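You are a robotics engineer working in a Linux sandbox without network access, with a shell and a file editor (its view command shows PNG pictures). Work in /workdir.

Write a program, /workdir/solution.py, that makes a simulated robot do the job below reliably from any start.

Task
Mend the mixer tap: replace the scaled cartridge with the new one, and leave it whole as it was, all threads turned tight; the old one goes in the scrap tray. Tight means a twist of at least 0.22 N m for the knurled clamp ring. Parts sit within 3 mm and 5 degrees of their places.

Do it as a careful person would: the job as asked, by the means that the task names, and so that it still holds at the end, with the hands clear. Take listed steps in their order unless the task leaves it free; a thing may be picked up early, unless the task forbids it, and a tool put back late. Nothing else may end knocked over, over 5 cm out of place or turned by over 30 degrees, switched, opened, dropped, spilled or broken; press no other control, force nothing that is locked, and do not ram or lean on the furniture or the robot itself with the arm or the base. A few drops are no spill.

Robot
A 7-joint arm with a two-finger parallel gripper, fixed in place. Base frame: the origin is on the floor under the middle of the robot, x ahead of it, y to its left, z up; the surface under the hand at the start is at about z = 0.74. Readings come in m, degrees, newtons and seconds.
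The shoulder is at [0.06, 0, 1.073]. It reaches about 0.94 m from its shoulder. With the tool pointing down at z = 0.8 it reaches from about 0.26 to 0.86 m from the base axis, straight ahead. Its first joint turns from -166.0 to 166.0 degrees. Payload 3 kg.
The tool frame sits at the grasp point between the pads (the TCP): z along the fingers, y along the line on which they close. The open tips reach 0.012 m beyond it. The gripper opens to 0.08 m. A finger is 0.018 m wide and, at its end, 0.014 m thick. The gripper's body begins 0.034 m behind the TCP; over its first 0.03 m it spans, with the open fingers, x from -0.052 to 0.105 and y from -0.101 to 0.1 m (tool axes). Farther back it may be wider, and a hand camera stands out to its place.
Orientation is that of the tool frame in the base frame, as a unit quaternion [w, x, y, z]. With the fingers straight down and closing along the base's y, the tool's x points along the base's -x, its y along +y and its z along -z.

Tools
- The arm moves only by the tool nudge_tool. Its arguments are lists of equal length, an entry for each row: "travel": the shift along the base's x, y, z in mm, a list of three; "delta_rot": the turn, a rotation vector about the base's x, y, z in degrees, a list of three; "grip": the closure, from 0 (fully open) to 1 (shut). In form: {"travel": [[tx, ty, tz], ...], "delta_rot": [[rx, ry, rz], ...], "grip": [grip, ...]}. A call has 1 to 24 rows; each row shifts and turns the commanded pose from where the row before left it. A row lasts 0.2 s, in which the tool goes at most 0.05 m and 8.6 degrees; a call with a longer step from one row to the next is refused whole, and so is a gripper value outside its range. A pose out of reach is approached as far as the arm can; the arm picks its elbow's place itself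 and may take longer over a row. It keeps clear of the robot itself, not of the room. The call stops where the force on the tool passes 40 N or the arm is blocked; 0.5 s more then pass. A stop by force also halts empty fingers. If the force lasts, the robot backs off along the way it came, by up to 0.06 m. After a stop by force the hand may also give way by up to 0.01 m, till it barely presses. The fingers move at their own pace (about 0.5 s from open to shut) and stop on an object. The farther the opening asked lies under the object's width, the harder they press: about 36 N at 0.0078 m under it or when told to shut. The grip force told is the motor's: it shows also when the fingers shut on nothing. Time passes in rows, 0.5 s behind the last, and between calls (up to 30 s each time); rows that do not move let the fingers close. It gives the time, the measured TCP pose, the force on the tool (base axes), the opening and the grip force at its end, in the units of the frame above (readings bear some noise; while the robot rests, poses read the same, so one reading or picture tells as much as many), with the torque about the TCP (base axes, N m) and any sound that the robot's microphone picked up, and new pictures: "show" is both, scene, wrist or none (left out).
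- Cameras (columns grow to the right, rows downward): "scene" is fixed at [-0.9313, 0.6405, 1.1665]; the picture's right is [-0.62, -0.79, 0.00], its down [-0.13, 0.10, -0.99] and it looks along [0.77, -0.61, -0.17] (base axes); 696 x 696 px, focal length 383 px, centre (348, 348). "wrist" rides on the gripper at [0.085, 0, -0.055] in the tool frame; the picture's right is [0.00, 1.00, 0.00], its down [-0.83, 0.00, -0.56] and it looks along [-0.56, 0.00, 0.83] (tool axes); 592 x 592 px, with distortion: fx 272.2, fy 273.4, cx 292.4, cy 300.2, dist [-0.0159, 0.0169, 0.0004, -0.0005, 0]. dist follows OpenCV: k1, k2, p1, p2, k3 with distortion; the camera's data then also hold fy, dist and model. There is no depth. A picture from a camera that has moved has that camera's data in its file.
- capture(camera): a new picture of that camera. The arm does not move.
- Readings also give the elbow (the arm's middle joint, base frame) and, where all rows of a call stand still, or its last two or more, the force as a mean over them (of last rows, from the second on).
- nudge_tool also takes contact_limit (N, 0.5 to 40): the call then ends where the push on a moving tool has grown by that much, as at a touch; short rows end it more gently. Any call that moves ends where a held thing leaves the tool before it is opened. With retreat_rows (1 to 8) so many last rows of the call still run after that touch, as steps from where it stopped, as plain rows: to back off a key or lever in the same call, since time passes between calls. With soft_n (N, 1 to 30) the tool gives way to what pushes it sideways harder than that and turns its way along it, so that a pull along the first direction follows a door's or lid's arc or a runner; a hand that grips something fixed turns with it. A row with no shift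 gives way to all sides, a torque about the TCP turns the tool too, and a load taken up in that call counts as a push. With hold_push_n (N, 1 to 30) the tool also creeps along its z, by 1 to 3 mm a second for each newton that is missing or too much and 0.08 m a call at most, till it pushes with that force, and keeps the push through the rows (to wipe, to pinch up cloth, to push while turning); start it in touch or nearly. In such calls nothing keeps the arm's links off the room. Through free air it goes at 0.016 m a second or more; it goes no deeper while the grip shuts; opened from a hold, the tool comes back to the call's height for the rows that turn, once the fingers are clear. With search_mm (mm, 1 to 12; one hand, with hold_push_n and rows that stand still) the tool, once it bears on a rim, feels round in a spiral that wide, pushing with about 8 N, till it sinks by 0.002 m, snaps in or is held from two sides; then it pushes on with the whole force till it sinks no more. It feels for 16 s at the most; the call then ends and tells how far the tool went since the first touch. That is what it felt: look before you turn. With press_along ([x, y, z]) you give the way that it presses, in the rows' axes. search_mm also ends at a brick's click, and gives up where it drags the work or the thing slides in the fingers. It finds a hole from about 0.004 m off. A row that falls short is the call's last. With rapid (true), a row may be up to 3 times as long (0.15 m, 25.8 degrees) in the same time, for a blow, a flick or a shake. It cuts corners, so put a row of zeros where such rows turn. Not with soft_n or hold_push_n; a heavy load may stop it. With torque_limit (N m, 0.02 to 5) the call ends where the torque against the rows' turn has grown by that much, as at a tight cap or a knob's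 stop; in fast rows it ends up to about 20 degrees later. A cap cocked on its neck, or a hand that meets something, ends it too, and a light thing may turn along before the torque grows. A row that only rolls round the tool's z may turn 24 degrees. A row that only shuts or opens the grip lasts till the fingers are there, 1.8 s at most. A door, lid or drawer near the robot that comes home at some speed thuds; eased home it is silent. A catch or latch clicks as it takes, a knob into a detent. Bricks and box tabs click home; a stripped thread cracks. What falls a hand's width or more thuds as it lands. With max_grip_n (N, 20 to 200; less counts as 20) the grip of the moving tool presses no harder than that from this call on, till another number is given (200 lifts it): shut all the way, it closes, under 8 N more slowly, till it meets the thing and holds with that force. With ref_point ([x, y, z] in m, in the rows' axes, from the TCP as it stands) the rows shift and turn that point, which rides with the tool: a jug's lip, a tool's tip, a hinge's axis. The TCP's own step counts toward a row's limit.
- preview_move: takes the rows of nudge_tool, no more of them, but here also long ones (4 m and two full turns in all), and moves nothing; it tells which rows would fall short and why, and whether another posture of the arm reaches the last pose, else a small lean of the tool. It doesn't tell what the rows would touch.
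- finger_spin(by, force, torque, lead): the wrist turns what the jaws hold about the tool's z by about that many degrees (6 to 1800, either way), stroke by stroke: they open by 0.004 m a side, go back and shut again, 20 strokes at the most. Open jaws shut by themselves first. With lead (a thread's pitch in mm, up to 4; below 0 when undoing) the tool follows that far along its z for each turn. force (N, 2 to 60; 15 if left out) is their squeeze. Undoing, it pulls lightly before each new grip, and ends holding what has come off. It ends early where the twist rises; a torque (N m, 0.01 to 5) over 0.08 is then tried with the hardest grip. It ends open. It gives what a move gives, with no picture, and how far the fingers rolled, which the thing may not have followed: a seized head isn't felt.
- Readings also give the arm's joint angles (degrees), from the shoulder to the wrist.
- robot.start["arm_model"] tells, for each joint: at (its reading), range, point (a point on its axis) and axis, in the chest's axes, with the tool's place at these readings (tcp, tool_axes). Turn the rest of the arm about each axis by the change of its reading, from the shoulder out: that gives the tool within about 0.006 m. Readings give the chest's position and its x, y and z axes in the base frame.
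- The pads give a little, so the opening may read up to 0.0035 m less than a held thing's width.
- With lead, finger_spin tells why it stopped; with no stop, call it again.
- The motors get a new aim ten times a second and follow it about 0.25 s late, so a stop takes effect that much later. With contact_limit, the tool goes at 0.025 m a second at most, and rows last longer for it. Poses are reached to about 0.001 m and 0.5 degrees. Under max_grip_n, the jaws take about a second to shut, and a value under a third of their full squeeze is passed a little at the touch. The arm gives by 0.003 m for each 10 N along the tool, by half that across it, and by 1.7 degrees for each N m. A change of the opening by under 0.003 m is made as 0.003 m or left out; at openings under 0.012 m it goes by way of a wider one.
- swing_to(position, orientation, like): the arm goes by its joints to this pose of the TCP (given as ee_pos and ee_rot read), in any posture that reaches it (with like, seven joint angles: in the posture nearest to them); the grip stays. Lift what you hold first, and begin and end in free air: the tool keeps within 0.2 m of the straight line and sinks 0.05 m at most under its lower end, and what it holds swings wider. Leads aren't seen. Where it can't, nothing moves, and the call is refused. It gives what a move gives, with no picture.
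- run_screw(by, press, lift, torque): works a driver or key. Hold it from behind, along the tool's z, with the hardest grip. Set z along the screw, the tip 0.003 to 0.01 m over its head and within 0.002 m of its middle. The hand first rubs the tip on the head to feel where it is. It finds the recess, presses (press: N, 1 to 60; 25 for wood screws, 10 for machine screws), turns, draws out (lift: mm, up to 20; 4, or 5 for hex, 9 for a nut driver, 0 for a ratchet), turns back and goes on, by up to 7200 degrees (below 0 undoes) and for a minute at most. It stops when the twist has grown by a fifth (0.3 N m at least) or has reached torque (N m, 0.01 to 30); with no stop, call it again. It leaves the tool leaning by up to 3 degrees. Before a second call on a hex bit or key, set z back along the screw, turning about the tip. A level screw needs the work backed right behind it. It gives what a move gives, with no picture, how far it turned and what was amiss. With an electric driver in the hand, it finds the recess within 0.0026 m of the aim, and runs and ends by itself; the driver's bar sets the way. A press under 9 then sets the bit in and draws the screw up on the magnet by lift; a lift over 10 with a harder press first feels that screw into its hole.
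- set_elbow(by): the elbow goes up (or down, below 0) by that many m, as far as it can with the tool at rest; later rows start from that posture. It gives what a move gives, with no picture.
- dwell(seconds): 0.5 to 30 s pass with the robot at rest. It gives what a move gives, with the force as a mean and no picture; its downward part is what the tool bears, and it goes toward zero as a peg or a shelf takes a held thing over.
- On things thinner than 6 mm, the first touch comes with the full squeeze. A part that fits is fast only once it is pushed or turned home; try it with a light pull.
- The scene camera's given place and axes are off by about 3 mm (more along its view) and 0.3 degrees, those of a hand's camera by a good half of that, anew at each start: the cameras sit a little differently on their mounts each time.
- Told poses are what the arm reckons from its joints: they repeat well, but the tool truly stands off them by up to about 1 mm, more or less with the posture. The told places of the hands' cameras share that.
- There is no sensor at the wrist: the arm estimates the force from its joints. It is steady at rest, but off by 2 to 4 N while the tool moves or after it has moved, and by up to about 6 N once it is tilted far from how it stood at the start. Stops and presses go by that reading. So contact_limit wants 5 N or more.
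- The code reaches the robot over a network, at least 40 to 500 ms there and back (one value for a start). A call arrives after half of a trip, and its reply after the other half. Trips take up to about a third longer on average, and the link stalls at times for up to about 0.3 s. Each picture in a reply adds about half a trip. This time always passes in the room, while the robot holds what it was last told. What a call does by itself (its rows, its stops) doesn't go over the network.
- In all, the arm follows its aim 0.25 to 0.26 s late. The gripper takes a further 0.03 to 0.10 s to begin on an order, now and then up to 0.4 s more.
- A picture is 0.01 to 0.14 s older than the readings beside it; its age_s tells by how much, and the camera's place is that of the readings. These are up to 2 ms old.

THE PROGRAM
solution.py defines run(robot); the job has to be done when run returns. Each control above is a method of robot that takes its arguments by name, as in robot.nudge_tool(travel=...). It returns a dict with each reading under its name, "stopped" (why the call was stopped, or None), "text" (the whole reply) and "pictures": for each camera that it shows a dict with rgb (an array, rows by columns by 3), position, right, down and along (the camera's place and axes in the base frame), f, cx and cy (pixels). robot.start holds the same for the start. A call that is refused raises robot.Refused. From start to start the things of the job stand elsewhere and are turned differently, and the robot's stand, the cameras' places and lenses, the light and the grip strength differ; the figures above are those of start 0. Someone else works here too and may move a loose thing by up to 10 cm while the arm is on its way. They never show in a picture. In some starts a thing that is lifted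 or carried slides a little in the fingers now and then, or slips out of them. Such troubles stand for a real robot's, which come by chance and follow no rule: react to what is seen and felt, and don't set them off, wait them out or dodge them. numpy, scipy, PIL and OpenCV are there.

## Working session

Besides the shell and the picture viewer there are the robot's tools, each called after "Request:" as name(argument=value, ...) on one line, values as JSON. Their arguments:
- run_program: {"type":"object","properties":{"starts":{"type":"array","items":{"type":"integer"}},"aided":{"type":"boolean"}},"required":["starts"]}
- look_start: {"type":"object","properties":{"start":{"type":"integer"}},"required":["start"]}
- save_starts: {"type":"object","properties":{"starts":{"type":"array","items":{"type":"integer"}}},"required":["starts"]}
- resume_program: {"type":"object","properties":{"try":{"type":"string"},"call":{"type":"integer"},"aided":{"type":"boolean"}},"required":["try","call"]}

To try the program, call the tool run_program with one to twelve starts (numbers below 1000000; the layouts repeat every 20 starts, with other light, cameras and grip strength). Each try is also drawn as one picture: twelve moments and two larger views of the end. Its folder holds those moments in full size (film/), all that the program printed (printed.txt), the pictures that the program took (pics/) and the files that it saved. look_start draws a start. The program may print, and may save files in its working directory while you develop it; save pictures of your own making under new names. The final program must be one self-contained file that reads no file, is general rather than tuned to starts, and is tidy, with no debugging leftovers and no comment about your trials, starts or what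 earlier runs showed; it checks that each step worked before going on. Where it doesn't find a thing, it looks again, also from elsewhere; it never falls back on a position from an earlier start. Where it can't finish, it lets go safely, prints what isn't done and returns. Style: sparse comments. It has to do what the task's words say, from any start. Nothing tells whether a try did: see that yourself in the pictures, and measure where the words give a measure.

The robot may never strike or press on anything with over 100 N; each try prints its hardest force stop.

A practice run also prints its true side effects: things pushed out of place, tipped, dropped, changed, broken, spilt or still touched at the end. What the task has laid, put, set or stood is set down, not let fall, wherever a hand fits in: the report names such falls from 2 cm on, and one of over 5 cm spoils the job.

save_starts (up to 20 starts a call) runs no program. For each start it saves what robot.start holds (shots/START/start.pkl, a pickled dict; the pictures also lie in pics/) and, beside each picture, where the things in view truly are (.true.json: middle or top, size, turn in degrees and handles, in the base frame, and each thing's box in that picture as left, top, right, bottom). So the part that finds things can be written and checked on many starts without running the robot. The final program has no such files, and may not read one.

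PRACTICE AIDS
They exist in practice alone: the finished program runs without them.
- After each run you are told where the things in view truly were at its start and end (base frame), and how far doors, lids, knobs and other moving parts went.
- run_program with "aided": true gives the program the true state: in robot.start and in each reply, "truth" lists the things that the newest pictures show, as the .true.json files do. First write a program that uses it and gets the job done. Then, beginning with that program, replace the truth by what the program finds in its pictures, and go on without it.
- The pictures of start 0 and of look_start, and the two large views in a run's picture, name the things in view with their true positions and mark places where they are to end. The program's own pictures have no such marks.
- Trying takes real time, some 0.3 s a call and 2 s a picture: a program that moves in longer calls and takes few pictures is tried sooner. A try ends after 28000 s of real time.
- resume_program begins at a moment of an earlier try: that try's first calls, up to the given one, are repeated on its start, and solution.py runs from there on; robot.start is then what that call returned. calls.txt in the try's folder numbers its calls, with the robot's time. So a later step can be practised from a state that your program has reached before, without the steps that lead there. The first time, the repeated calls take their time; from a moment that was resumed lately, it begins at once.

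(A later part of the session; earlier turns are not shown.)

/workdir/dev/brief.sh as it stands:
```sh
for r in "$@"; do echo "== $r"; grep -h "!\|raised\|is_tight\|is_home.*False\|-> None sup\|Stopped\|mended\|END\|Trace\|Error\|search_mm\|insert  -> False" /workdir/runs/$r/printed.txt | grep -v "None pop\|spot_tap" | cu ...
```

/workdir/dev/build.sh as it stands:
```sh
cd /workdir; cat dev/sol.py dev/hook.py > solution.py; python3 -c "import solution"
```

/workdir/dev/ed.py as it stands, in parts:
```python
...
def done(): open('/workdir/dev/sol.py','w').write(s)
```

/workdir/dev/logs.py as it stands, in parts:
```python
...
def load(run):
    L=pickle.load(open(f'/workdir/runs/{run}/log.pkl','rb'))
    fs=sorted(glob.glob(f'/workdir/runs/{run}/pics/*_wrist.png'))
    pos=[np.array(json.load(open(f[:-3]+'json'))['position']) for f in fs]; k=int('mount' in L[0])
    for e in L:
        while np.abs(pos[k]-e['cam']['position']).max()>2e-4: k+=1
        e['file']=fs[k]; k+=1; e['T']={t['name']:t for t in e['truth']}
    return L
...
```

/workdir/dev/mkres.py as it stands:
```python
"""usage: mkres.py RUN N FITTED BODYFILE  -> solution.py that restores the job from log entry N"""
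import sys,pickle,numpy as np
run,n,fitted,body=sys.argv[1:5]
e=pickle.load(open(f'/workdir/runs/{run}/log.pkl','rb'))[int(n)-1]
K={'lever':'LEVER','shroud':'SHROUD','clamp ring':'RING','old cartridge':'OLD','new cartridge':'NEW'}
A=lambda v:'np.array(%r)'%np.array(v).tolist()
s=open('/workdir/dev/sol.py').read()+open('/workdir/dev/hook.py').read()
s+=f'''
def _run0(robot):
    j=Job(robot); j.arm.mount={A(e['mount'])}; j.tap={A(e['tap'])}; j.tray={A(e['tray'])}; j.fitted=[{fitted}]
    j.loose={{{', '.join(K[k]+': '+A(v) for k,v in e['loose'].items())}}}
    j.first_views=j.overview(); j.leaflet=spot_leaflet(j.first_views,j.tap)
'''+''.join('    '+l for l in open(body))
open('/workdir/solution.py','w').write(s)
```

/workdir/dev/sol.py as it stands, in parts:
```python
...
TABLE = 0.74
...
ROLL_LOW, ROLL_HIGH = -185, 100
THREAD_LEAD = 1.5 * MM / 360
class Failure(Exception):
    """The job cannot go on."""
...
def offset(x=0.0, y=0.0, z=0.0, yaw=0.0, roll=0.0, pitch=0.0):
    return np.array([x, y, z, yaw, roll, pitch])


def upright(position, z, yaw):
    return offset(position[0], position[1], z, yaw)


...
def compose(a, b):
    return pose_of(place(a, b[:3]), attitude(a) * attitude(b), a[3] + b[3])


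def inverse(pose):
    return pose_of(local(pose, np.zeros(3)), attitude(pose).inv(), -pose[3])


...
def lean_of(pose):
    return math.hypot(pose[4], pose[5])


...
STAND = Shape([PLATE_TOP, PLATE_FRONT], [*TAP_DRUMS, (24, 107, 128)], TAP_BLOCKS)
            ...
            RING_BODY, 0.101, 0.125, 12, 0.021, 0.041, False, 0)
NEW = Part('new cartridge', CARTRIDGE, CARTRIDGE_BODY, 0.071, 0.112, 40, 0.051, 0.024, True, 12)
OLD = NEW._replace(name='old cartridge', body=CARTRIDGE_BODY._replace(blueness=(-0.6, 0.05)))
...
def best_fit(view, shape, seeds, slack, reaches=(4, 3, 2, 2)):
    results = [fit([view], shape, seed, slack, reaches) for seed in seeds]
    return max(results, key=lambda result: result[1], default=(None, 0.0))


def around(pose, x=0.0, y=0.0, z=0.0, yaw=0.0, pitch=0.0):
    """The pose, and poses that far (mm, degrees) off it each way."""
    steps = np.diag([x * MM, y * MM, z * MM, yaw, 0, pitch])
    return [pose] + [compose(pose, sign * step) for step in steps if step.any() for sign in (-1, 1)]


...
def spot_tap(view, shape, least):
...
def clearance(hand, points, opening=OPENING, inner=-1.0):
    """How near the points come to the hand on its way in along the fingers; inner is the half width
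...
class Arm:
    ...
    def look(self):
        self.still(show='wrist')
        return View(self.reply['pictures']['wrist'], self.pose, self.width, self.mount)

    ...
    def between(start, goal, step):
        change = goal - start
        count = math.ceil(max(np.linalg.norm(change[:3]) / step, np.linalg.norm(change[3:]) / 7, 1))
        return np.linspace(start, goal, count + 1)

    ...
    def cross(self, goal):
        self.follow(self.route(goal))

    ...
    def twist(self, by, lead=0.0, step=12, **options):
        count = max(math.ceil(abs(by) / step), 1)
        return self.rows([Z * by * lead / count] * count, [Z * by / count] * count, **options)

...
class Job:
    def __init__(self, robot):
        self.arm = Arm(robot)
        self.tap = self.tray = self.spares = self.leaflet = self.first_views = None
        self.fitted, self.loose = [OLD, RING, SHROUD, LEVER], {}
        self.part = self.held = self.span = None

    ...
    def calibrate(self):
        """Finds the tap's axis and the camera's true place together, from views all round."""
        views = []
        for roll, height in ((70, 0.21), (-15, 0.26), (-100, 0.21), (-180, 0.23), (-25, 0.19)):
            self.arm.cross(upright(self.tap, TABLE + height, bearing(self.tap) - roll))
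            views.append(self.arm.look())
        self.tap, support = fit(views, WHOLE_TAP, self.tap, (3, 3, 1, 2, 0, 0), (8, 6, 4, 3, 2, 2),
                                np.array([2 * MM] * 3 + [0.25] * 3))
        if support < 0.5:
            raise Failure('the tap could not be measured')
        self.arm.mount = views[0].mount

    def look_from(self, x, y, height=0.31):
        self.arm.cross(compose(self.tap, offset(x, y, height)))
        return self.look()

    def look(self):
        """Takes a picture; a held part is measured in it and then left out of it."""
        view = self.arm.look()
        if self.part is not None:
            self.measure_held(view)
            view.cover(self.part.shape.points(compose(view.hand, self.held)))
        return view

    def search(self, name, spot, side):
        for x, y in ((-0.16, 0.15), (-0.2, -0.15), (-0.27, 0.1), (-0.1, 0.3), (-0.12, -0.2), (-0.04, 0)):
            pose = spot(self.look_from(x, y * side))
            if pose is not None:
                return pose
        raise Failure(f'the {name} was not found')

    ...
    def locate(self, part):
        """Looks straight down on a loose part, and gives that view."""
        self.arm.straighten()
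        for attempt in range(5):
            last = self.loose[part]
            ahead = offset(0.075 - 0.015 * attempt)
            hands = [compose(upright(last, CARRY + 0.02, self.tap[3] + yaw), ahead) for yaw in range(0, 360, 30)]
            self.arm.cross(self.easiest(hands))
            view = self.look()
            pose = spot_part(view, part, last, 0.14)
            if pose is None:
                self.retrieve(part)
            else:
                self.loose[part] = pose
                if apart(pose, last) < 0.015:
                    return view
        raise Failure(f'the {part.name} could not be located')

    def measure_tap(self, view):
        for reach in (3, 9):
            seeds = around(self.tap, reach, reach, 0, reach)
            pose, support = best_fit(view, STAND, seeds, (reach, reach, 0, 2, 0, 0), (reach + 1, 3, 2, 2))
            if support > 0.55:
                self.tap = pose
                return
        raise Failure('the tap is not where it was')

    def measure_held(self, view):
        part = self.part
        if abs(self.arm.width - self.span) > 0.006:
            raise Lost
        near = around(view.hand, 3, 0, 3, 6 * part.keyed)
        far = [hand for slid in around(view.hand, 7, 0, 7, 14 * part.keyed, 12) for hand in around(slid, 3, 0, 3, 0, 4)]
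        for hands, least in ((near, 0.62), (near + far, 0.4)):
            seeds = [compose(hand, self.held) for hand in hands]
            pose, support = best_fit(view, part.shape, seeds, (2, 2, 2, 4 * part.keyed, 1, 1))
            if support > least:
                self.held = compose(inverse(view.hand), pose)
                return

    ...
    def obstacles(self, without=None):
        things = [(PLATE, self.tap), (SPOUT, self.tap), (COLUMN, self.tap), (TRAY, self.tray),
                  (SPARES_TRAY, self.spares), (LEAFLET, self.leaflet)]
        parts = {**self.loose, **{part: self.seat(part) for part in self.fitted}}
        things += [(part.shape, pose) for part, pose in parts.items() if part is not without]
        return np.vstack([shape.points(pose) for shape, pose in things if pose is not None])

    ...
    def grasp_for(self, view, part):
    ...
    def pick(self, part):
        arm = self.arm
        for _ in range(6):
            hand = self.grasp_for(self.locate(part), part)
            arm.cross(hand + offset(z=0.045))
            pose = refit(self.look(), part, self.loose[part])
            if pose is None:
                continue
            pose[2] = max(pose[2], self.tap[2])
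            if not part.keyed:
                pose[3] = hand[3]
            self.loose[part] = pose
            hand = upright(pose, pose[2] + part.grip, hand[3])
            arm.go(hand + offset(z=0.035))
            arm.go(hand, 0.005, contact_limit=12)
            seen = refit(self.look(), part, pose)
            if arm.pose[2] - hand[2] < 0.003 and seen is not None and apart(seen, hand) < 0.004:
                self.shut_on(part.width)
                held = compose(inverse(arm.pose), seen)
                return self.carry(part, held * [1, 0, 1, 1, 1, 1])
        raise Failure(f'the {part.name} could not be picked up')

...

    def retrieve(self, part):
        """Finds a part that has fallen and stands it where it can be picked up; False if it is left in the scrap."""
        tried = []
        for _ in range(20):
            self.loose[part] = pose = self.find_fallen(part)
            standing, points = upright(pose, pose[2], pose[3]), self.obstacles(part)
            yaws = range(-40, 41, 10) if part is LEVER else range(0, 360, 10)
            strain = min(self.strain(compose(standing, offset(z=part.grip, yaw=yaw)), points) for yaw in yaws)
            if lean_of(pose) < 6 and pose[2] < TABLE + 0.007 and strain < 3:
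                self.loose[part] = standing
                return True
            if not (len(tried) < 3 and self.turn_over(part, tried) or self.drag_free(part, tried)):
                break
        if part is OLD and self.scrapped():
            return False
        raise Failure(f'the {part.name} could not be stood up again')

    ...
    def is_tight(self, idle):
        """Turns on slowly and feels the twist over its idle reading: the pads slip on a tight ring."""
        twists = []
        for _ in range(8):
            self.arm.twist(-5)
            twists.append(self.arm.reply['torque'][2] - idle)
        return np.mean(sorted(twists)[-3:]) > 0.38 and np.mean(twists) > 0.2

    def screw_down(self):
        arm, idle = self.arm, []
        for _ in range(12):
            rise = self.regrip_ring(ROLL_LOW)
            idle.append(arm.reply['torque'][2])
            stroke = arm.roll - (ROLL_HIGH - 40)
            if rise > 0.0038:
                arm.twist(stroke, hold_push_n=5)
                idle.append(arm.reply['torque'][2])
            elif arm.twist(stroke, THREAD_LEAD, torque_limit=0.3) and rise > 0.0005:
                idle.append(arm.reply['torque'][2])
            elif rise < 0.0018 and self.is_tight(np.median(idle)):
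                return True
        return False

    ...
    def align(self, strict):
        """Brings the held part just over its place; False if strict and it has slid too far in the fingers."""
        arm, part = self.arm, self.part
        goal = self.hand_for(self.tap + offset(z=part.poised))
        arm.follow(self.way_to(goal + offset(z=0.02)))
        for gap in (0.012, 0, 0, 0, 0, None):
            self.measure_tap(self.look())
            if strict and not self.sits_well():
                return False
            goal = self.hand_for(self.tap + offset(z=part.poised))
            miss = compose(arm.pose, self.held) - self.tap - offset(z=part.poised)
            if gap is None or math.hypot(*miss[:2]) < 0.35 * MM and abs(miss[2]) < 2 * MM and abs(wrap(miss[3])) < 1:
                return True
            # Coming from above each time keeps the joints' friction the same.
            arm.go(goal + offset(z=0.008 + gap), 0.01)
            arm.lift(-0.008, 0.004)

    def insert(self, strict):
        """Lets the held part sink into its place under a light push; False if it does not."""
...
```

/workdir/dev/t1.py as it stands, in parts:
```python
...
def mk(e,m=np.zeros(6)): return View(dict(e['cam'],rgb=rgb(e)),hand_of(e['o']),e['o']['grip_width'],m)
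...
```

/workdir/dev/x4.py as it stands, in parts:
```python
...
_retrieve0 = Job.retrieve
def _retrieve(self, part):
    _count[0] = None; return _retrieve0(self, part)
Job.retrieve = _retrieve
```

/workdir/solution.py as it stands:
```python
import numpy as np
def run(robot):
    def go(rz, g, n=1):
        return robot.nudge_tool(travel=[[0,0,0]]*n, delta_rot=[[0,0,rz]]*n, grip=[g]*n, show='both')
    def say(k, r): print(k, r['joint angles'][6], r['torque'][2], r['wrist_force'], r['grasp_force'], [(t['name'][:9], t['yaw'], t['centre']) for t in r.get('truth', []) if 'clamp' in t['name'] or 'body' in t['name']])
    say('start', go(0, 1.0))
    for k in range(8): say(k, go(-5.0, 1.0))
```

```bash
cd /workdir && cp dev/sol.py dev/sol_v3d.py && cat > /tmp/e.py <<'EOF'
import sys; sys.path.insert(0,'dev'); from ed import *
rep('''            twists.append(self.arm.reply['torque'][2] - idle)
        return''', '''            twists.append(self.arm.reply['torque'][2] - idle)
            if sum(twist > 0.55 for twist in twists) > 1:
                return True
        return''')
rep('''            stroke = arm.roll - (ROLL_HIGH - 40)
''', '''            stroke, nearly_home = arm.roll - (ROLL_HIGH - 40), rise < 0.0018
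''')
rep('''            elif arm.twist(stroke, THREAD_LEAD, torque_limit=0.3) and rise > 0.0005:''',
    '''            elif arm.twist(stroke, THREAD_LEAD, 5 if rise < 0.0012 else 12, torque_limit=0.3) and rise > 0.0005:''')
rep("stroke, nearly_home = arm.roll - (ROLL_HIGH - 40), rise < 0.0018", "stroke = arm.roll - (ROLL_HIGH - 40)")
rep("0.071, 0.112, 40, 0.051, 0.024", "0.071, 0.112, 40, 0.0525, 0.024")
done()
EOF
python3 /tmp/e.py; sed -i 's/_wrap(Job, .is_tight., False, lambda s: str(_tw\[-8:\]))/_wrap(Job, "is_tight", False, lambda s: (str(_tw), _tw.clear())[0])/' dev/hook.py; grep -n is_tight dev/hook.py; sh dev/build.sh; grep -n -B1 -A16 "def screw_down" dev/sol.py; for s in 36 37 38 39 40 41 42 43 44 45 46 47; do echo $s $(awk '/install clamp ring/{f=1} /install shroud/{f=0} f' runs/032_start$s/printed.txt | grep -o "on_tap clamp ring -> \[[^y]*\|twist -[0-9]* of" | awk '/on_tap/{printf "%s ", $7} /twist/{printf "(%s) ", $2}'); done
```

```text
93:_wrap(Job, "is_tight", False, lambda s: (str(_tw), _tw.clear())[0])
1324-
1325:    def screw_down(self):
1326-        arm, idle = self.arm, []
1327-        for _ in range(12):
1328-            rise = self.regrip_ring(ROLL_LOW)
1329-            idle.append(arm.reply['torque'][2])
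1330-            stroke = arm.roll - (ROLL_HIGH - 40)
1331-            if rise > 0.0038:
1332-                arm.twist(stroke, hold_push_n=5)
1333-                idle.append(arm.reply['torque'][2])
1334-            elif arm.twist(stroke, THREAD_LEAD, 5 if rise < 0.0012 else 12, torque_limit=0.3) and rise > 0.0005:
1335-                idle.append(arm.reply['torque'][2])
1336-            elif rise < 0.0018 and self.is_tight(np.median(idle)):
1337-                return True
1338-        return False
1339-
1340-    def take_off(self, part, off):
1341-        if part is RING:
36 4.4 (-231) 3.0 (-226) 1.8 (-226) 1.3 (-225) -0.1 (-203) -0.6
37 4.0 (-231) 2.8 (-226) 2.0 (-226) 0.9 (-225) 0.2 (-194) -0.4
38 4.2 (-230) 3.2 (-225) 2.5 (-225) 1.2 (-225) 0.3 (-191) -0.0
39 4.1 (-230) 3.2 (-225) 2.1 (-225) 1.3 (-195) 0.2 (-174) -0.2
40 3.7 (-230) 3.4 (-225) 2.0 (-225) 1.5 (-225) -0.1 (-193) -0.2
41 3.5 (-234) 3.2 (-121) 2.2 (-237) 1.1 (-229) 0.0 (-230) -0.9 (-10) -0.5
42 3.7 (-230) 2.5 (-226) 1.4 (-225) 0.7 (-224) -0.3 (-186) -0.1
43 4.1 (-231) 2.8 (-224) 2.0 (-224) 1.0 (-225) 0.1 (-212) -0.3
44 3.7 (-233) 2.6 (-227) 2.1 (-227) 1.3 (-226) -0.3 (-189) -0.6
45 3.8 (-232) 3.1 (-226) 1.8 (-225) 0.6 (-225) -0.4 (-198) -0.2
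46 3.5 (-232) 2.7 (-225) 2.0 (-225) 0.5 (-225) -0.2 (-156) -0.6
47 4.8 (-231) 3.3 (-226) 2.3 (-226) 1.2 (-226) 0.6 (-186) 0.0
```

Request:
run_program(starts=[48,49,50,51,52,53,54,55,56,57,58,59])

```text
start 48: the program ran to its end; ended at 574 s after 317 calls; force stops 0; side effects: none; picture: runs/034_start48/film.png
truly, at the start (base frame, m): new cartridge middle [0.419, 0.322, 0.778], turned -156.0 degrees; mixer shroud middle [0.652, 0.178, 0.858], turned -45.0 degrees; mixer lever middle [0.627, 0.153, 0.883], turned -45.0 degrees; scrap tray top [0.786, -0.058, 0.744], turned -21.0 degrees
truly, at the end (base frame, m): mixer shroud middle [0.652, 0.178, 0.858], turned -46.0 degrees; mixer lever middle [0.628, 0.153, 0.883], turned -45.0 degrees; scaled cartridge middle [0.757, -0.056, 0.778], turned -95.0 degrees; scrap tray top [0.786, -0.058, 0.744], turned -21.0 degrees; mixer tap body middle [0.634, 0.16, 0.794], turned -45.0 degrees; mixer tap leaflet middle [0.818, 0.342, 0.873], turned -36.0 degrees; spare parts tray middle [0.458, 0.344, 0.745], turned -35.0 degrees; scrap tray middle [0.786, -0.058, 0.755], turned -21.0 degrees

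start 49: the program ran to its end; ended at 607 s after 300 calls; force stops 0; side effects: none; picture: runs/034_start49/film.png
truly, at the start (base frame, m): new cartridge middle [0.434, 0.371, 0.774], turned -65.0 degrees; mixer shroud middle [0.758, 0.214, 0.858], turned -45.0 degrees; mixer lever middle [0.733, 0.189, 0.883], turned -45.0 degrees; scrap tray top [0.937, 0.015, 0.744], turned -42.0 degrees; spare parts tray middle [0.548, 0.312, 0.745], turned -30.0 degrees
truly, at the end (base frame, m): mixer shroud middle [0.758, 0.214, 0.858], turned -45.0 degrees; mixer lever middle [0.733, 0.189, 0.883], turned -45.0 degrees; scaled cartridge middle [0.914, 0.014, 0.778], turned -90.0 degrees; scrap tray top [0.937, 0.015, 0.744], turned -42.0 degrees; mixer tap body middle [0.739, 0.195, 0.794], turned -45.0 degrees; mixer tap leaflet middle [0.954, 0.329, 0.873], turned -55.0 degrees; spare parts tray middle [0.548, 0.312, 0.745], turned -30.0 degrees; scrap tray middle [0.937, 0.015, 0.755], turned -42.0 degrees

start 50: the program ran to its end; ended at 640 s after 332 calls; force stops 0; side effects: none; picture: runs/034_start50/film.png
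truly, at the start (base frame, m): new cartridge middle [0.404, 0.336, 0.778], turned 136.0 degrees; mixer shroud middle [0.652, 0.178, 0.858], turned -45.0 degrees; mixer lever middle [0.627, 0.153, 0.883], turned -45.0 degrees; scrap tray top [0.771, -0.085, 0.744], turned -58.0 degrees
truly, at the end (base frame, m): mixer shroud middle [0.652, 0.178, 0.858], turned -60.0 degrees; mixer lever middle [0.627, 0.154, 0.883], turned -46.0 degrees; scaled cartridge middle [0.746, -0.082, 0.778], turned -96.0 degrees; scrap tray top [0.771, -0.085, 0.744], turned -58.0 degrees; mixer tap body middle [0.633, 0.16, 0.794], turned -45.0 degrees; mixer tap leaflet middle [0.844, 0.283, 0.873], turned -43.0 degrees; spare parts tray middle [0.421, 0.299, 0.745], turned -54.0 degrees; scrap tray middle [0.771, -0.085, 0.755], turned -58.0 degrees

start 51: the program ran to its end; ended at 489 s after 301 calls; force stops 0; side effects: none; picture: runs/034_start51/film.png
truly, at the start (base frame, m): new cartridge middle [0.445, 0.293, 0.778], turned -40.0 degrees; mixer shroud middle [0.652, 0.178, 0.858], turned -45.0 degrees; mixer lever middle [0.627, 0.153, 0.883], turned -45.0 degrees; scrap tray top [0.81, -0.054, 0.744], turned -18.0 degrees; spare parts tray middle [0.424, 0.26, 0.745], turned -53.0 degrees
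truly, at the end (base frame, m): mixer shroud middle [0.652, 0.178, 0.858], turned -41.0 degrees; mixer lever middle [0.627, 0.154, 0.883], turned -45.0 degrees; scaled cartridge middle [0.785, -0.056, 0.778], turned -94.0 degrees; scrap tray top [0.81, -0.054, 0.744], turned -18.0 degrees; mixer tap body middle [0.633, 0.16, 0.794], turned -45.0 degrees; mixer tap leaflet middle [0.797, 0.345, 0.873], turned -48.0 degrees; spare parts tray middle [0.424, 0.26, 0.745], turned -53.0 degrees; scrap tray middle [0.81, -0.054, 0.755], turned -18.0 degrees

start 52: the program ran to its end; ended at 583 s after 315 calls; force stops 0; side effects: none; picture: runs/034_start52/film.png
truly, at the start (base frame, m): new cartridge middle [0.506, 0.415, 0.778], turned 136.0 degrees; mixer shroud middle [0.723, 0.249, 0.858], turned -45.0 degrees; mixer lever middle [0.698, 0.224, 0.883], turned -45.0 degrees; scrap tray top [0.871, 0.081, 0.744], turned -29.0 degrees; mixer tap body middle [0.704, 0.23, 0.794], turned -45.0 degrees
truly, at the end (base frame, m): mixer shroud middle [0.723, 0.249, 0.858], turned -41.0 degrees; mixer lever middle [0.698, 0.224, 0.883], turned -45.0 degrees; scaled cartridge middle [0.845, 0.079, 0.778], turned -84.0 degrees; scrap tray top [0.871, 0.081, 0.744], turned -29.0 degrees; mixer tap body middle [0.704, 0.23, 0.794], turned -45.0 degrees; mixer tap leaflet middle [0.889, 0.393, 0.873], turned -44.0 degrees; scrap tray middle [0.871, 0.081, 0.755], turned -29.0 degrees; spare parts tray middle [0.537, 0.425, 0.745], turned -25.0 degrees

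start 53: the program ran to its end; ended at 688 s after 384 calls; force stops 0; side effects: none; picture: runs/034_start53/film.png
truly, at the start (base frame, m): new cartridge middle [0.323, 0.461, 0.774], turned -16.0 degrees; mixer shroud middle [0.617, 0.284, 0.858], turned -45.0 degrees; mixer lever middle [0.592, 0.26, 0.883], turned -45.0 degrees; scrap tray top [0.749, 0.091, 0.744], turned -34.0 degrees; spare parts tray middle [0.368, 0.375, 0.745], turned -41.0 degrees; mixer tap body middle [0.598, 0.266, 0.794], turned -45.0 degrees
truly, at the end (base frame, m): mixer shroud middle [0.616, 0.284, 0.858], turned -68.0 degrees; mixer lever middle [0.592, 0.26, 0.883], turned -45.0 degrees; scaled cartridge middle [0.724, 0.087, 0.778], turned -81.0 degrees; scrap tray top [0.749, 0.091, 0.744], turned -34.0 degrees; mixer tap body middle [0.597, 0.266, 0.794], turned -46.0 degrees; mixer tap leaflet middle [0.793, 0.429, 0.873], turned -56.0 degrees; scrap tray middle [0.749, 0.091, 0.755], turned -34.0 degrees; spare parts tray middle [0.368, 0.375, 0.745], turned -41.0 degrees

start 54: the program ran to its end; ended at 557 s after 292 calls; force stops 0; side effects: none; picture: runs/034_start54/film.png
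truly, at the start (base frame, m): new cartridge middle [0.495, 0.338, 0.778], turned 48.0 degrees; mixer shroud middle [0.687, 0.214, 0.858], turned -45.0 degrees; mixer lever middle [0.663, 0.189, 0.883], turned -45.0 degrees; scrap tray top [0.816, -0.016, 0.744], turned -12.0 degrees
truly, at the end (base frame, m): mixer shroud middle [0.687, 0.213, 0.858], turned -42.0 degrees; mixer lever middle [0.662, 0.189, 0.883], turned -46.0 degrees; scaled cartridge middle [0.791, -0.016, 0.778], turned -91.0 degrees; scrap tray top [0.816, -0.016, 0.744], turned -12.0 degrees; mixer tap body middle [0.668, 0.195, 0.794], turned -45.0 degrees; mixer tap leaflet middle [0.888, 0.351, 0.873], turned -27.0 degrees; spare parts tray middle [0.504, 0.384, 0.745], turned -54.0 degrees; scrap tray middle [0.816, -0.016, 0.755], turned -12.0 degrees

start 55: the program ran to its end; ended at 671 s after 358 calls; force stops 0; side effects: none; picture: runs/034_start55/film.png
truly, at the start (base frame, m): new cartridge middle [0.36, 0.34, 0.774], turned 173.0 degrees; mixer shroud middle [0.617, 0.284, 0.858], turned -45.0 degrees; mixer lever middle [0.592, 0.26, 0.883], turned -45.0 degrees; scrap tray top [0.749, 0.037, 0.744], turned -73.0 degrees
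truly, at the end (base frame, m): mixer shroud middle [0.616, 0.284, 0.858], turned -42.0 degrees; mixer lever middle [0.592, 0.26, 0.883], turned -45.0 degrees; scaled cartridge middle [0.727, 0.035, 0.778], turned 117.0 degrees; scrap tray top [0.749, 0.037, 0.744], turned -73.0 degrees; mixer tap body middle [0.598, 0.266, 0.794], turned -45.0 degrees; mixer tap leaflet middle [0.753, 0.459, 0.873], turned -47.0 degrees; spare parts tray middle [0.425, 0.443, 0.745], turned -31.0 degrees; scrap tray middle [0.749, 0.037, 0.755], turned -73.0 degrees

start 56: the program ran to its end; ended at 481 s after 301 calls; force stops 0; side effects: none; picture: runs/034_start56/film.png
truly, at the start (base frame, m): new cartridge middle [0.487, 0.425, 0.778], turned -125.0 degrees; mixer shroud middle [0.687, 0.284, 0.858], turned -45.0 degrees; mixer lever middle [0.663, 0.26, 0.883], turned -45.0 degrees; scrap tray top [0.844, 0.062, 0.744], turned -65.0 degrees; spare parts tray middle [0.52, 0.451, 0.745], turned -32.0 degrees
truly, at the end (base frame, m): mixer shroud middle [0.687, 0.284, 0.858], turned -41.0 degrees; mixer lever middle [0.663, 0.26, 0.883], turned -45.0 degrees; scaled cartridge middle [0.819, 0.059, 0.778], turned -85.0 degrees; scrap tray top [0.844, 0.062, 0.744], turned -65.0 degrees; mixer tap body middle [0.669, 0.266, 0.794], turned -45.0 degrees; mixer tap leaflet middle [0.827, 0.462, 0.873], turned -53.0 degrees; spare parts tray middle [0.52, 0.451, 0.745], turned -32.0 degrees; scrap tray middle [0.844, 0.062, 0.755], turned -65.0 degrees

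start 57: the program ran to its end; ended at 542 s after 309 calls; force stops 0; side effects: none; picture: runs/034_start57/film.png
truly, at the start (base frame, m): new cartridge middle [0.391, 0.41, 0.774], turned -31.0 degrees; mixer shroud middle [0.652, 0.32, 0.858], turned -45.0 degrees; mixer lever middle [0.627, 0.295, 0.883], turned -45.0 degrees; scrap tray top [0.765, 0.124, 0.744], turned -47.0 degrees
truly, at the end (base frame, m): mixer shroud middle [0.652, 0.32, 0.858], turned -43.0 degrees; mixer lever middle [0.627, 0.295, 0.883], turned -45.0 degrees; scaled cartridge middle [0.74, 0.118, 0.778], turned -80.0 degrees; scrap tray top [0.765, 0.124, 0.744], turned -47.0 degrees; mixer tap body middle [0.633, 0.301, 0.794], turned -45.0 degrees; mixer tap leaflet middle [0.82, 0.459, 0.873], turned -35.0 degrees; scrap tray middle [0.765, 0.124, 0.755], turned -47.0 degrees; spare parts tray middle [0.436, 0.486, 0.745], turned -48.0 degrees

start 58: the program ran to its end; ended at 758 s after 405 calls; force stops 0; side effects: none; picture: runs/034_start58/film.png
truly, at the start (base frame, m): new cartridge middle [0.459, 0.391, 0.778], turned -51.0 degrees; mixer shroud middle [0.687, 0.214, 0.858], turned -45.0 degrees; mixer lever middle [0.663, 0.189, 0.883], turned -45.0 degrees; scrap tray top [0.844, 0.054, 0.744], turned -49.0 degrees; mixer tap body middle [0.669, 0.195, 0.794], turned -45.0 degrees; spare parts tray middle [0.474, 0.347, 0.745], turned -30.0 degrees
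truly, at the end (base frame, m): mixer shroud middle [0.688, 0.214, 0.858], turned 141.0 degrees; mixer lever middle [0.663, 0.189, 0.883], turned -45.0 degrees; scaled cartridge middle [0.821, 0.052, 0.778], turned -86.0 degrees; scrap tray top [0.845, 0.054, 0.744], turned -49.0 degrees; mixer tap body middle [0.669, 0.195, 0.794], turned -45.0 degrees; mixer tap leaflet middle [0.803, 0.406, 0.873], turned -37.0 degrees; scrap tray middle [0.845, 0.054, 0.755], turned -49.0 degrees; spare parts tray middle [0.474, 0.347, 0.745], turned -30.0 degrees

start 59: the program ran to its end; ended at 468 s after 296 calls; force stops 0; side effects: none; picture: runs/034_start59/film.png
truly, at the start (base frame, m): new cartridge middle [0.453, 0.391, 0.778], turned 59.0 degrees; mixer shroud middle [0.687, 0.284, 0.858], turned -45.0 degrees; mixer lever middle [0.663, 0.26, 0.883], turned -45.0 degrees; spare parts tray middle [0.426, 0.417, 0.745], turned -14.0 degrees
truly, at the end (base frame, m): mixer shroud middle [0.687, 0.284, 0.858], turned -41.0 degrees; mixer lever middle [0.663, 0.26, 0.883], turned -45.0 degrees; scaled cartridge middle [0.764, 0.024, 0.778], turned -88.0 degrees; scrap tray top [0.787, 0.025, 0.744], turned -69.0 degrees; mixer tap body middle [0.669, 0.266, 0.794], turned -45.0 degrees; mixer tap leaflet middle [0.892, 0.419, 0.873], turned -56.0 degrees; scrap tray middle [0.787, 0.025, 0.755], turned -69.0 degrees; spare parts tray middle [0.426, 0.417, 0.745], turned -14.0 degrees
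```

```bash
cd /workdir; sh dev/brief.sh $(ls runs | grep ^034) | grep -v "None snap\|None click\|search_mm\|it sank"
```

```text
== 034_start48
 185.0   ! stopped in row 14: the torque grew by the amount asked; the commanded  None  [651.9 178.8 866.5 y110.0 0.3 0.4] [0.0, 1.1, -1.0]
 423.4   ! stopped in row 5: the torque grew by the amount asked; the commanded p None  [651.9 178.0 861.6 y189.4 0.1 0.0] [-0.4, 1.2, -0.9]
 431.5   is_tight 0.0500 -> False [-0.17, -0.08, 0.12, 0.05, 0.14, 0.17, 0.15, -0.02]
 445.1   ! stopped in row 3: the torque grew by the amount asked; the commanded p None  [652.3 178.3 860.9 y98.5 0.3 -0.2] [0.0, 0.5, -1.2]
 453.3   is_tight 0.0500 -> False [0.35, 0.56, 0.39, 0.41, 0.18, 0.01, -0.07, -0.04]
 462.4   ! stopped in row 3: the torque grew by the amount asked; the commanded p None  [651.8 177.9 860.7 y207.8 -0.0 0.1] [0.5, 0.0, -0.6]
 469.4   is_tight 0.0500 -> True [0.75, 0.45, 0.29, 0.36, 0.11, 0.21, 0.7]
The tap is mended.
END t=574 pics=78
== 034_start49
 469.2   ! stopped in row 14: the torque grew by the amount asked; the commanded  None  [758.7 214.0 861.8 y18.5 0.1 -0.3] [-1.8, -0.9, 0.1]
 472.8   is_tight -0.0300 -> True [0.5, 0.57, 0.58]
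The tap is mended.
END t=607 pics=80
== 034_start50
 415.3   ! stopped in row 5: the torque grew by the amount asked; the commanded p None  [650.3 178.9 865.7 y162.9 0.0 -0.5] [0.3, 0.2, 0.6]
 473.0   is_tight 0.0350 -> False [0.16, 0.1, 0.07, 0.06, 0.11, 0.07, 0.1, 0.02]
 488.9   ! stopped in row 19: the torque grew by the amount asked; the commanded  None  [651.6 178.5 862.0 y113.8 0.1 0.1] [-0.6, -0.2, 2.3]
 497.6   is_tight 0.0200 -> True [0.29, 0.21, 0.16, 0.09, 0.38, 0.57, 0.58, 0.4]
 519.3   refit shroud [428.3 133.0 740.5 y40.0 0.0 0.0] -> None sup 0.12 #66
The tap is mended.
END t=639 pics=87
== 034_start51
 386.2   ! stopped in row 11: the torque grew by the amount asked; the commanded  None  [653.6 178.8 861.6 y29.0 0.1 0.0] [-0.8, -0.1, 2.5]
 390.8   is_tight 0.2000 -> True [0.51, 0.4, 0.17, 0.3, 0.76, 0.83]
The tap is mended.
END t=489 pics=80
== 034_start52
 453.6   ! stopped in row 15: the torque grew by the amount asked; the commanded  None  [723.1 248.9 862.4 y21.6 -0.1 -0.1] [-1.6, 2.2, 0.3]
 459.9   is_tight -0.0800 -> True [0.17, -0.1, -0.07, 0.46, 0.74, 0.56]
The tap is mended.
END t=583 pics=85
== 034_start53
  61.0   ! stopped in row 14: the held thing left the tool; the commanded pose is None  [569.3 60.7 789.8 y-15.9 -0.3 -0.2] [2.2, 0.2, 0.0]
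  61.0   set_down raised Lost() w 0.0
  61.0  park raised Lost() w 0.0
  70.4  on_tap lever -> None sup 0.22 #16 tap [615.1 285.2 739.9 y44.9 0.0 0.0]
 298.0   ! stopped in row 2: the held thing left the tool; the commanded pose is  None  [321.8 462.5 829.0 y73.2 0.0 -0.0] [0.7, 0.3, 0.6]
 298.0  pick raised Lost() w 0.0
 305.4  on_tap new cartridge -> None sup 0.38 #47 tap [615.1 285.3 739.9 y44.9 0.0 0.0]
 480.9   ! stopped in row 19: the torque grew by the amount asked; the commanded  None  [613.9 284.8 861.5 y0.9 0.1 0.1] [-0.9, 1.2, -0.7]
 487.2   is_tight 0.0000 -> True [0.46, 0.12, 0.24, 0.08, 0.07, -0.01, 0.39, 0.39]
 510.2   ! stopped in row 4: the held thing left the tool; the commanded pose is  None  [459.5 230.3 821.9 y41.5 0.0 0.3] [-0.7, 1.4, -0.6]
 510.2   align raised Lost() w 0.0
 510.2  insert raised Lost() w 0.0
 516.4  on_tap shroud -> None sup 0.32 #77 tap [614.8 285.0 739.9 y44.2 0.0 0.0]
 557.1   ! stopped in row 2: the held thing left the tool; the commanded pose is  None  [430.0 209.3 789.1 y40.3 -0.1 0.2] [0.8, 2.7, -0.6]
 557.1  pick raised Lost() w 0.0011
 565.1  on_tap shroud -> None sup 0.29 #85 tap [614.6 285.2 739.9 y44.4 0.0 0.0]
The tap is mended.
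END t=688 pics=107
== 034_start54
 440.0   ! stopped in row 20: the torque grew by the amount asked; the commanded  None  [686.1 213.0 860.8 y-3.1 0.0 0.2] [0.9, 1.7, -0.8]
 448.3   is_tight 0.0600 -> True [0.85, 0.51, 0.49, 0.53, 0.27, 0.18, 0.22, 0.79]
The tap is mended.
END t=557 pics=77
== 034_start55
 214.5   ! stopped in row 1: the held thing left the tool; the commanded pose is  None  [619.9 277.7 927.2 y44.0 -0.1 0.1] [-1.2, 0.8, -1.3]
 214.5  scrap raised Lost() w 0.0
 218.1  on_tap old cartridge -> None sup 0.33 #34 tap [615.8 285.4 740.5 y45.3 0.0 0.0]
 324.4    ! stopped in row 8: the force on the tool changed by as much as was aske None  [362.5 242.1 789.8 y95.5 -19.2 -1.6] [0.5, -0.7, 0.2]
 575.0   ! stopped in row 19: the torque grew by the amount asked; the commanded  None  [615.5 285.4 862.1 y-10.1 -0.1 0.2] [1.1, 1.1, -0.2]
 576.7   is_tight -0.2100 -> True [0.48, 0.47]
The tap is mended.
END t=671 pics=99
== 034_start56
 366.8   is_tight 0.0600 -> False [0.06, 0.02, 0.27, 0.21, 0.16, 0.2, 0.03, 0.29]
 383.6   ! stopped in row 6: the torque grew by the amount asked; the commanded p None  [688.4 283.0 861.0 y58.4 -0.1 -0.1] [0.7, -0.6, 0.8]
 389.9   is_tight 0.0650 -> True [0.49, 0.27, 0.27, -0.03, 0.41, 0.68, 0.53, 0.41]
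The tap is mended.
END t=481 pics=77
== 034_start57
 288.2  is_home new cartridge -> False 
 315.6   refit clamp ring [500.3 171.7 747.9 y0.0 0.0 0.0] -> None sup 0.07 #48
 429.5   ! stopped in row 19: the torque grew by the amount asked; the commanded  None  [650.5 319.8 862.5 y-4.8 -0.0 -0.1] [-1.1, -0.1, -0.4]
 437.6   is_tight -0.1400 -> True [0.39, 0.5, 0.4, 0.34, 0.13, 0.05, -0.15, 0.52]
The tap is mended.
END t=542 pics=81
== 034_start58
  94.9   ! stopped in row 9: the held thing left the tool; the commanded pose is  None  [558.9 187.1 842.7 y45.2 -0.0 -0.3] [-1.5, 0.4, -1.8]
  94.9   set_down raised Lost() w 0.0
  94.9  park raised Lost() w 0.0
 104.5  on_tap shroud -> None sup 0.31 #21 tap [688.0 213.9 740.0 y45.3 0.0 0.0]
 171.5    ! stopped in row 9: the force on the tool changed by as much as was aske None  [446.8 161.4 763.7 y115.3 -52.3 -24.9] [0.6, -0.6, 1.6]
 484.9   ! stopped in row 2: the held thing left the tool; the commanded pose is  None  [577.6 28.3 795.5 y50.2 0.2 -0.2] [-1.5, 1.4, -0.5]
 484.9  pick raised Lost() w 0.0
 492.3  on_tap clamp ring -> None sup 0.40 #71 tap [687.8 213.8 740.0 y45.3 0.0 0.0]
 641.3   ! stopped in row 15: the torque grew by the amount asked; the commanded  None  [686.9 214.5 860.7 y6.8 -0.1 0.3] [-2.5, 2.4, 0.8]
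 644.1   is_tight -0.0100 -> True [0.19, 0.67, 0.95]
The tap is mended.
END t=758 pics=113
== 034_start59
 361.6   is_tight 0.0300 -> False [0.16, -0.07, -0.1, 0.05, 0.13, 0.0, -0.02, 0.02]
 376.5   ! stopped in row 5: the torque grew by the amount asked; the commanded p None  [687.1 284.2 861.1 y46.0 0.4 -0.1] [-1.8, 1.9, 0.8]
 382.6   is_tight 0.0650 -> True [0.78, 0.48, 0.44, 0.35, 0.35, 0.04, 0.38, 0.7]
The tap is mended.
END t=468 pics=75
```

```bash
cd /workdir && awk '$2>478 && $2<490' runs/034_start53/calls.txt; awk '$1>440 && $1<495' runs/034_start53/printed.txt | cut -c1-160; cat > solution.py <<'EOF'
import numpy as np
def run(robot):
    def go(rz, g, n=1, **k):
        return robot.nudge_tool(travel=[[0,0,0]]*n, delta_rot=[[0,0,rz]]*n, grip=[g]*n, **k)
    def ring(r): return [(t['yaw'], t['centre'][2]) for t in r.get('truth', []) if 'clamp' in t['name']]
    r = go(0, 1.0, show='wrist'); print('start', r['torque'], ring(r))
    r = go(0, 0.25, 3); r = go(10, 0.25, 3); r = go(0, 0.25, 3, show='wrist'); print('idle', r['torque'], ring(r))
    r = go(0, 1.0, 6); print('shut', r['torque'], r['grip_width'], r['grasp_force'])
    for k in range(24):
        r = go(2.0, 1.0, show='wrist')
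        print(k, r['joint angles'][6], r['torque'][2], ring(r))
EOF
```

```text
255 480.9 s nudge_tool
256 481.7 s nudge_tool
257 482.4 s nudge_tool
258 483.2 s nudge_tool
259 484.0 s nudge_tool
260 484.8 s nudge_tool
261 485.6 s nudge_tool
262 486.4 s nudge_tool
263 487.2 s nudge_tool
264 488.6 s nudge_tool
265 489.6 s nudge_tool
 440.7   shut_on 0.0410 -> None w 0.0416 gf 23.8
 445.1   twist -226 of -225 F [7.6, 5.3, 1.1] T 0.02
 450.1   on_tap clamp ring -> [0.4 -0.1 1.1 y0.0 -0.1 0.4] sup 0.66 #70 tap [614.9 284.6 739.9 y44.9 0.0 0.0]
 452.5   shut_on 0.0410 -> None w 0.0405 gf 24.6
 462.9   twist -226 of -225 F [5.9, 4.2, -0.8] T -0.08
 468.4   on_tap clamp ring -> [0.4 -0.1 0.2 y0.0 -0.1 0.5] sup 0.67 #71 tap [614.6 284.7 739.9 y44.9 0.0 0.0]
 470.8   shut_on 0.0410 -> None w 0.0416 gf 23.8
 480.9   ! stopped in row 19: the torque grew by the amount asked; the commanded  None  [613.9 284.8 861.5 y0.9 0.1 0.1] [-0.9, 1.2, -0.7]
 480.9   twist -204 of -224 F [-0.9, 1.2, -0.7] T -0.44
 487.2   is_tight 0.0000 -> True [0.46, 0.12, 0.24, 0.08, 0.07, -0.01, 0.39, 0.39]
 487.2  screw_down  -> True 
 493.3  on_tap clamp ring -> [0.4 -0.0 -0.4 y0.0 0.1 0.3] sup 0.80 #72 tap [615.0 285.1 739.9 y44.3 0.0 0.0]
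 493.3  is_home clamp ring -> True 
 493.3 install shroud
 493.3  pick shroud
```

Request:
resume_program(try="034_start53", call=263, aided=true)

```text
start 53: the program ran to its end; ended at 515 s after 29 calls; force stops 0; side effects: bt ring is still touched; picture: runs/035_start53/film.png
truly, at the start (base frame, m): new cartridge middle [0.323, 0.461, 0.774], turned -16.0 degrees; mixer shroud middle [0.617, 0.284, 0.858], turned -45.0 degrees; mixer lever middle [0.592, 0.26, 0.883], turned -45.0 degrees; scrap tray top [0.749, 0.091, 0.744], turned -34.0 degrees; spare parts tray middle [0.368, 0.375, 0.745], turned -41.0 degrees; mixer tap body middle [0.598, 0.266, 0.794], turned -45.0 degrees
truly, at the end (base frame, m): new cartridge middle [0.615, 0.283, 0.845], turned -46.0 degrees; knurled clamp ring middle [0.616, 0.284, 0.851], turned -21.0 degrees; mixer shroud middle [0.396, 0.207, 0.749], turned -45.0 degrees; mixer lever middle [0.545, 0.065, 0.755], turned -97.0 degrees; scaled cartridge middle [0.724, 0.087, 0.778], turned -81.0 degrees; scrap tray top [0.749, 0.091, 0.744], turned -34.0 degrees; mixer tap body middle [0.598, 0.266, 0.794], turned -46.0 degrees; mixer tap leaflet middle [0.793, 0.429, 0.873], turned -56.0 degrees; scrap tray middle [0.749, 0.091, 0.755], turned -34.0 degrees; spare parts tray middle [0.368, 0.375, 0.745], turned -41.0 degrees
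start [-0.34, 0.17, 0.21] [(-62.0, 0.85)]
idle [-0.17, -0.04, -0.06] [(-62.0, 0.85)]
shut [0.27, -0.11, 0.09] 0.0412 23.9
0 28.6 -0.25 [(-62.0, 0.85)]
1 26.4 -0.18 [(-62.0, 0.85)]
2 24.6 -0.24 [(-62.0, 0.85)]
3 23.2 -0.48 [(-62.0, 0.85)]
4 21.5 -0.64 [(-60.0, 0.85)]
5 19.5 -0.37 [(-58.0, 0.85)]
6 17.7 -0.33 [(-56.0, 0.85)]
7 15.5 -0.27 [(-54.0, 0.85)]
8 13.8 -0.27 [(-52.0, 0.85)]
9 11.9 -0.14 [(-50.0, 0.85)]
10 9.9 -0.02 [(-47.0, 0.85)]
11 8.0 -0.11 [(-45.0, 0.85)]
12 6.5 -0.05 [(-44.0, 0.85)]
13 4.6 -0.1 [(-41.0, 0.85)]
14 2.6 -0.13 [(-39.0, 0.85)]
15 0.8 -0.12 [(-37.0, 0.85)]
16 -0.8 -0.14 [(-35.0, 0.851)]
17 -2.7 -0.1 [(-33.0, 0.851)]
18 -4.6 -0.07 [(-31.0, 0.851)]
19 -6.2 -0.08 [(-29.0, 0.851)]
20 -8.2 -0.05 [(-27.0, 0.851)]
21 -9.8 -0.05 [(-25.0, 0.851)]
22 -11.8 0.0 [(-23.0, 0.851)]
23 -13.7 0.01 [(-21.0, 0.851)]
```

```bash
cd /workdir && cp dev/sol.py dev/sol_v3e.py && cat > /tmp/e.py <<'EOF'
import sys; sys.path.insert(0,'dev'); from ed import *
rep("self.tap = self.tray = self.spares = self.leaflet = self.first_views = None",
    "self.tap = self.site = self.tray = self.spares = self.leaflet = self.first_views = None")
rep('''        self.arm.mount = views[0].mount

    def look_from(self, x, y, height=0.31):
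        self.arm.cross(compose(self.tap, offset(x, y, height)))
''', '''        self.arm.mount, self.site = views[0].mount, self.tap

    def look_from(self, x, y):
        """Looks down from a place that is fixed to where the tap first stood."""
        self.arm.cross(compose(self.site, offset(x, y, 0.31)))
''')
between("    def measure_tap(self, view):", "    def measure_held(", '''    def watch_tap(self):
        """Measures the tap in a new picture and gives that; if the tap has been moved, the hand follows it."""
        for _ in range(3):
            view = self.look()
            for reach in (3, 9):
                seeds = around(self.tap, reach, reach, 0, reach)
                pose, support = best_fit(view, STAND, seeds, (reach, reach, 0, 2, 0, 0), (reach + 1, 3, 2, 2))
                if support > 0.55:
                    self.tap = pose
                    return view
            station = compose(inverse(self.tap), self.arm.pose)
            pose = self.search('tap', lambda view: spot_tap(view, STAND, 0.55), 1)
            self.tap = upright(pose, self.tap[2], pose[3])
            self.arm.cross(compose(self.tap, station) + offset(z=0.015))
        raise Failure('the tap could not be measured')

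''')
rep('''        view = self.look()
        self.measure_tap(view)
''', '''        view = self.watch_tap()
''')
rep("            self.measure_tap(self.look())\n", "            self.watch_tap()\n")
rep('''            hand = self.grasp_for(self.locate(part), part)
            arm.cross(''', '''            hand = self.grasp_for(self.locate(part), part)
            if clearance(hand, self.obstacles(part)) < 0.004:
                self.retrieve(part, hemmed_in=True)
                continue
            arm.cross(''')
rep("    def retrieve(self, part):", "    def retrieve(self, part, hemmed_in=False):")
rep('''            if lean_of(pose) < 6 and pose[2] < TABLE + 0.007 and strain < 3:
                self.loose[part] = standing
                return True
''', '''            if lean_of(pose) < 6 and pose[2] < TABLE + 0.007 and strain < 3 and not hemmed_in:
                self.loose[part] = standing
                return True
            hemmed_in = False
''')
done()
EOF
python3 /tmp/e.py; grep -n "look_from\|measure_tap" dev/sol.py dev/hook.py dev/x4.py; sed -i 's/def _retrieve(self, part):/def _retrieve(self, part, **k):/; s/return _retrieve0(self, part)/return _retrieve0(self, part, **k)/' dev/x4.py; sed -i "s/j.tap={A(e\['tap'\])};/j.site=j.tap={A(e['tap'])};/; s/j.leaflet=spot_leaflet(j.first_views,j.tap)/j.leaflet=spot_leaflet(j.first_views,j.tap); j.spares=spot_spares_tray(j.first_views[0],j.loose.get(NEW,j.tap))/" dev/mkres.py; cat dev/mkres.py | tail -8; sed -n 1,60p dev/logs.py; sed -n 1,40p dev/f0.py
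```

```text
dev/sol.py:829:    def look_from(self, x, y):
dev/sol.py:844:            pose = spot(self.look_from(x, y * side))
dev/sol.py:862:        return [self.look_from(-0.11, y) for y in (0.15, -0.15)]
dev/sol.py:1003:        spots = self.free_spots(self.look_from(-0.17, 0), part, [offset(z=part.grip)], (0, -60, 60))
dev/sol.py:1222:        arm, bench = self.arm, self.look_from(-0.17, 0)
s=open('/workdir/dev/sol.py').read()+open('/workdir/dev/hook.py').read()
s+=f'''
def _run0(robot):
    j=Job(robot); j.arm.mount={A(e['mount'])}; j.site=j.tap={A(e['tap'])}; j.tray={A(e['tray'])}; j.fitted=[{fitted}]
    j.loose={{{', '.join(K[k]+': '+A(v) for k,v in e['loose'].items())}}}
    j.first_views=j.overview(); j.leaflet=spot_leaflet(j.first_views,j.tap); j.spares=spot_spares_tray(j.first_views[0],j.loose.get(NEW,j.tap))
'''+''.join('    '+l for l in open(body))
open('/workdir/solution.py','w').write(s)
import pickle,glob,os,json,numpy as np,cv2
def load(run):
    L=pickle.load(open(f'/workdir/runs/{run}/log.pkl','rb'))
    fs=sorted(glob.glob(f'/workdir/runs/{run}/pics/*_wrist.png'))
    pos=[np.array(json.load(open(f[:-3]+'json'))['position']) for f in fs]; k=int('mount' in L[0])
    for e in L:
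        while np.abs(pos[k]-e['cam']['position']).max()>2e-4: k+=1
        e['file']=fs[k]; k+=1; e['T']={t['name']:t for t in e['truth']}
    return L
def rgb(e): return cv2.imread(e['file'])[...,::-1].copy()
import sys; sys.path.insert(0,'/workdir/dev')
from t1 import *
PARTS={p.name:p for p in (LEVER,SHROUD,RING,OLD,NEW)}
def cases(runs=range(20,32)):
    for s in runs:
        L=load(f'021_start{s}'); ref=[e for e in L if e['tag']=='ref']
        for n,p in PARTS.items():
            over=[e for e in L if e['tag']=='over '+n]; close=[e for e in L if e['tag']=='close '+n]
            if not close: continue
            T={}
            for e in over+close: T.update(e['T'])
            yield dict(s=s,part=p,ref=ref,over=over,close=close,t=T[NAME[n]],T=T,tap=close[0]['tap'],tray=close[0]['tray'],mount=close[0]['mount'])
def crop(v,c,half=0.045,size=220,label=''):
    uv=v.project(np.array(c)); h=half*v.focal[0]/((c-v.eye)@v.axes[2]); k=size/2/h
    M=np.array([[k,0,size/2-k*uv[0]],[0,k,size/2-k*uv[1]]]); im=cv2.warpAffine(v.picture['rgb'],M,(size,size),flags=cv2.INTER_CUBIC)
    cv2.putText(im,label,(3,14),0,0.45,(255,255,0),1); return im,M
if __name__=='__main__':
    names=sys.argv[1].split(','); ims=[]
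    for c in cases():
        if c['part'].name.split()[0] in names:
            for e in c['close']: ims.append(crop(mk(e,c['mount']),np.array(c['t']['centre']),0.075 if c['part'] is LEVER else 0.05,label='%d t%d'%(c['s'],c['t']['tilt']))[0])
    save(ims,'/tmp/a.png',8)
```

```bash
cd /workdir/dev && cat > i4.py <<'EOF'
from f0 import *
import sol,glob,os
bf=sol.best_fit; last=[0,0]
def bf2(*a,**k):
    r=bf(*a,**k); last[:]=r; return r
sol.best_fit=bf2
for r in sorted(glob.glob('/workdir/runs/034_*'))[::2]:
    r=os.path.basename(r); L=load(r)
    for k,e in enumerate(L):
        if 'look_from' in e['tag'] and k>11:
            v=mk(e,e['mount']); sol.spot_tap(v,STAND,0.55); p=last[0]
            print(r,k,e['tag'],'sup %.2f'%last[1],p is not None and np.round(compose(inverse(e['tap']),p)[:4]*[1e3,1e3,1e3,1]))
EOF
OMP_NUM_THREADS=1 python3 i4.py
```

```text
034_start48 16 look_from/free_spot/remove sup 0.82 [ -5.   1.  -0. 180.]
034_start48 21 look_from/free_spot/remove sup 0.83 [ -5.   1.  -0. 180.]
034_start50 12 look_from/overview/prepare sup 0.80 [ 0.  0. -1.  1.]
034_start50 13 look_from/free_spot/remove sup 0.84 [ -5.  -0.  -1. 180.]
034_start50 18 look_from/free_spot/remove sup 0.82 [-0. -0. -1. -0.]
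034_start50 23 look_from/free_spot/remove sup 0.81 [ -4.  -0.  -1. 180.]
034_start52 12 look_from/free_spot/remove sup 0.83 [-1. -0. -1. -0.]
034_start52 17 look_from/free_spot/remove sup 0.83 [ -5.  -0.  -1. 180.]
034_start52 22 look_from/free_spot/remove sup 0.85 [-0. -1. -1. -0.]
034_start54 12 look_from/free_spot/remove sup 0.87 [ -5.  -0.   0. 180.]
034_start54 17 look_from/free_spot/remove sup 0.86 [ -5.  -0.   0. 180.]
034_start54 22 look_from/free_spot/remove sup 0.85 [ -5.  -0.   0. 180.]
034_start56 16 look_from/free_spot/remove sup 0.84 [ -4.  -1.  -0. 180.]
034_start56 21 look_from/free_spot/remove sup 0.85 [ -4.  -1.  -0. 180.]
034_start58 16 look_from/free_spot/remove sup 0.84 [ -4.   1.   0. 180.]
034_start58 19 look_from/free_spot/remove sup 0.86 [-0.  1.  0. -0.]
034_start58 21 look_from/overview/places sup 0.87 [ 0. -0.  0. -0.]
034_start58 22 look_from/overview/places sup 0.81 [-0.  1.  0.  0.]
034_start58 27 look_from/turn_over/retrieve sup 0.86 [-1.  1.  0.  0.]
034_start58 34 look_from/turn_over/retrieve sup 0.84 [ -5.   1.   0. 180.]
034_start58 41 look_from/free_spot/remove sup 0.85 [ -5.   1.   0. 180.]
```

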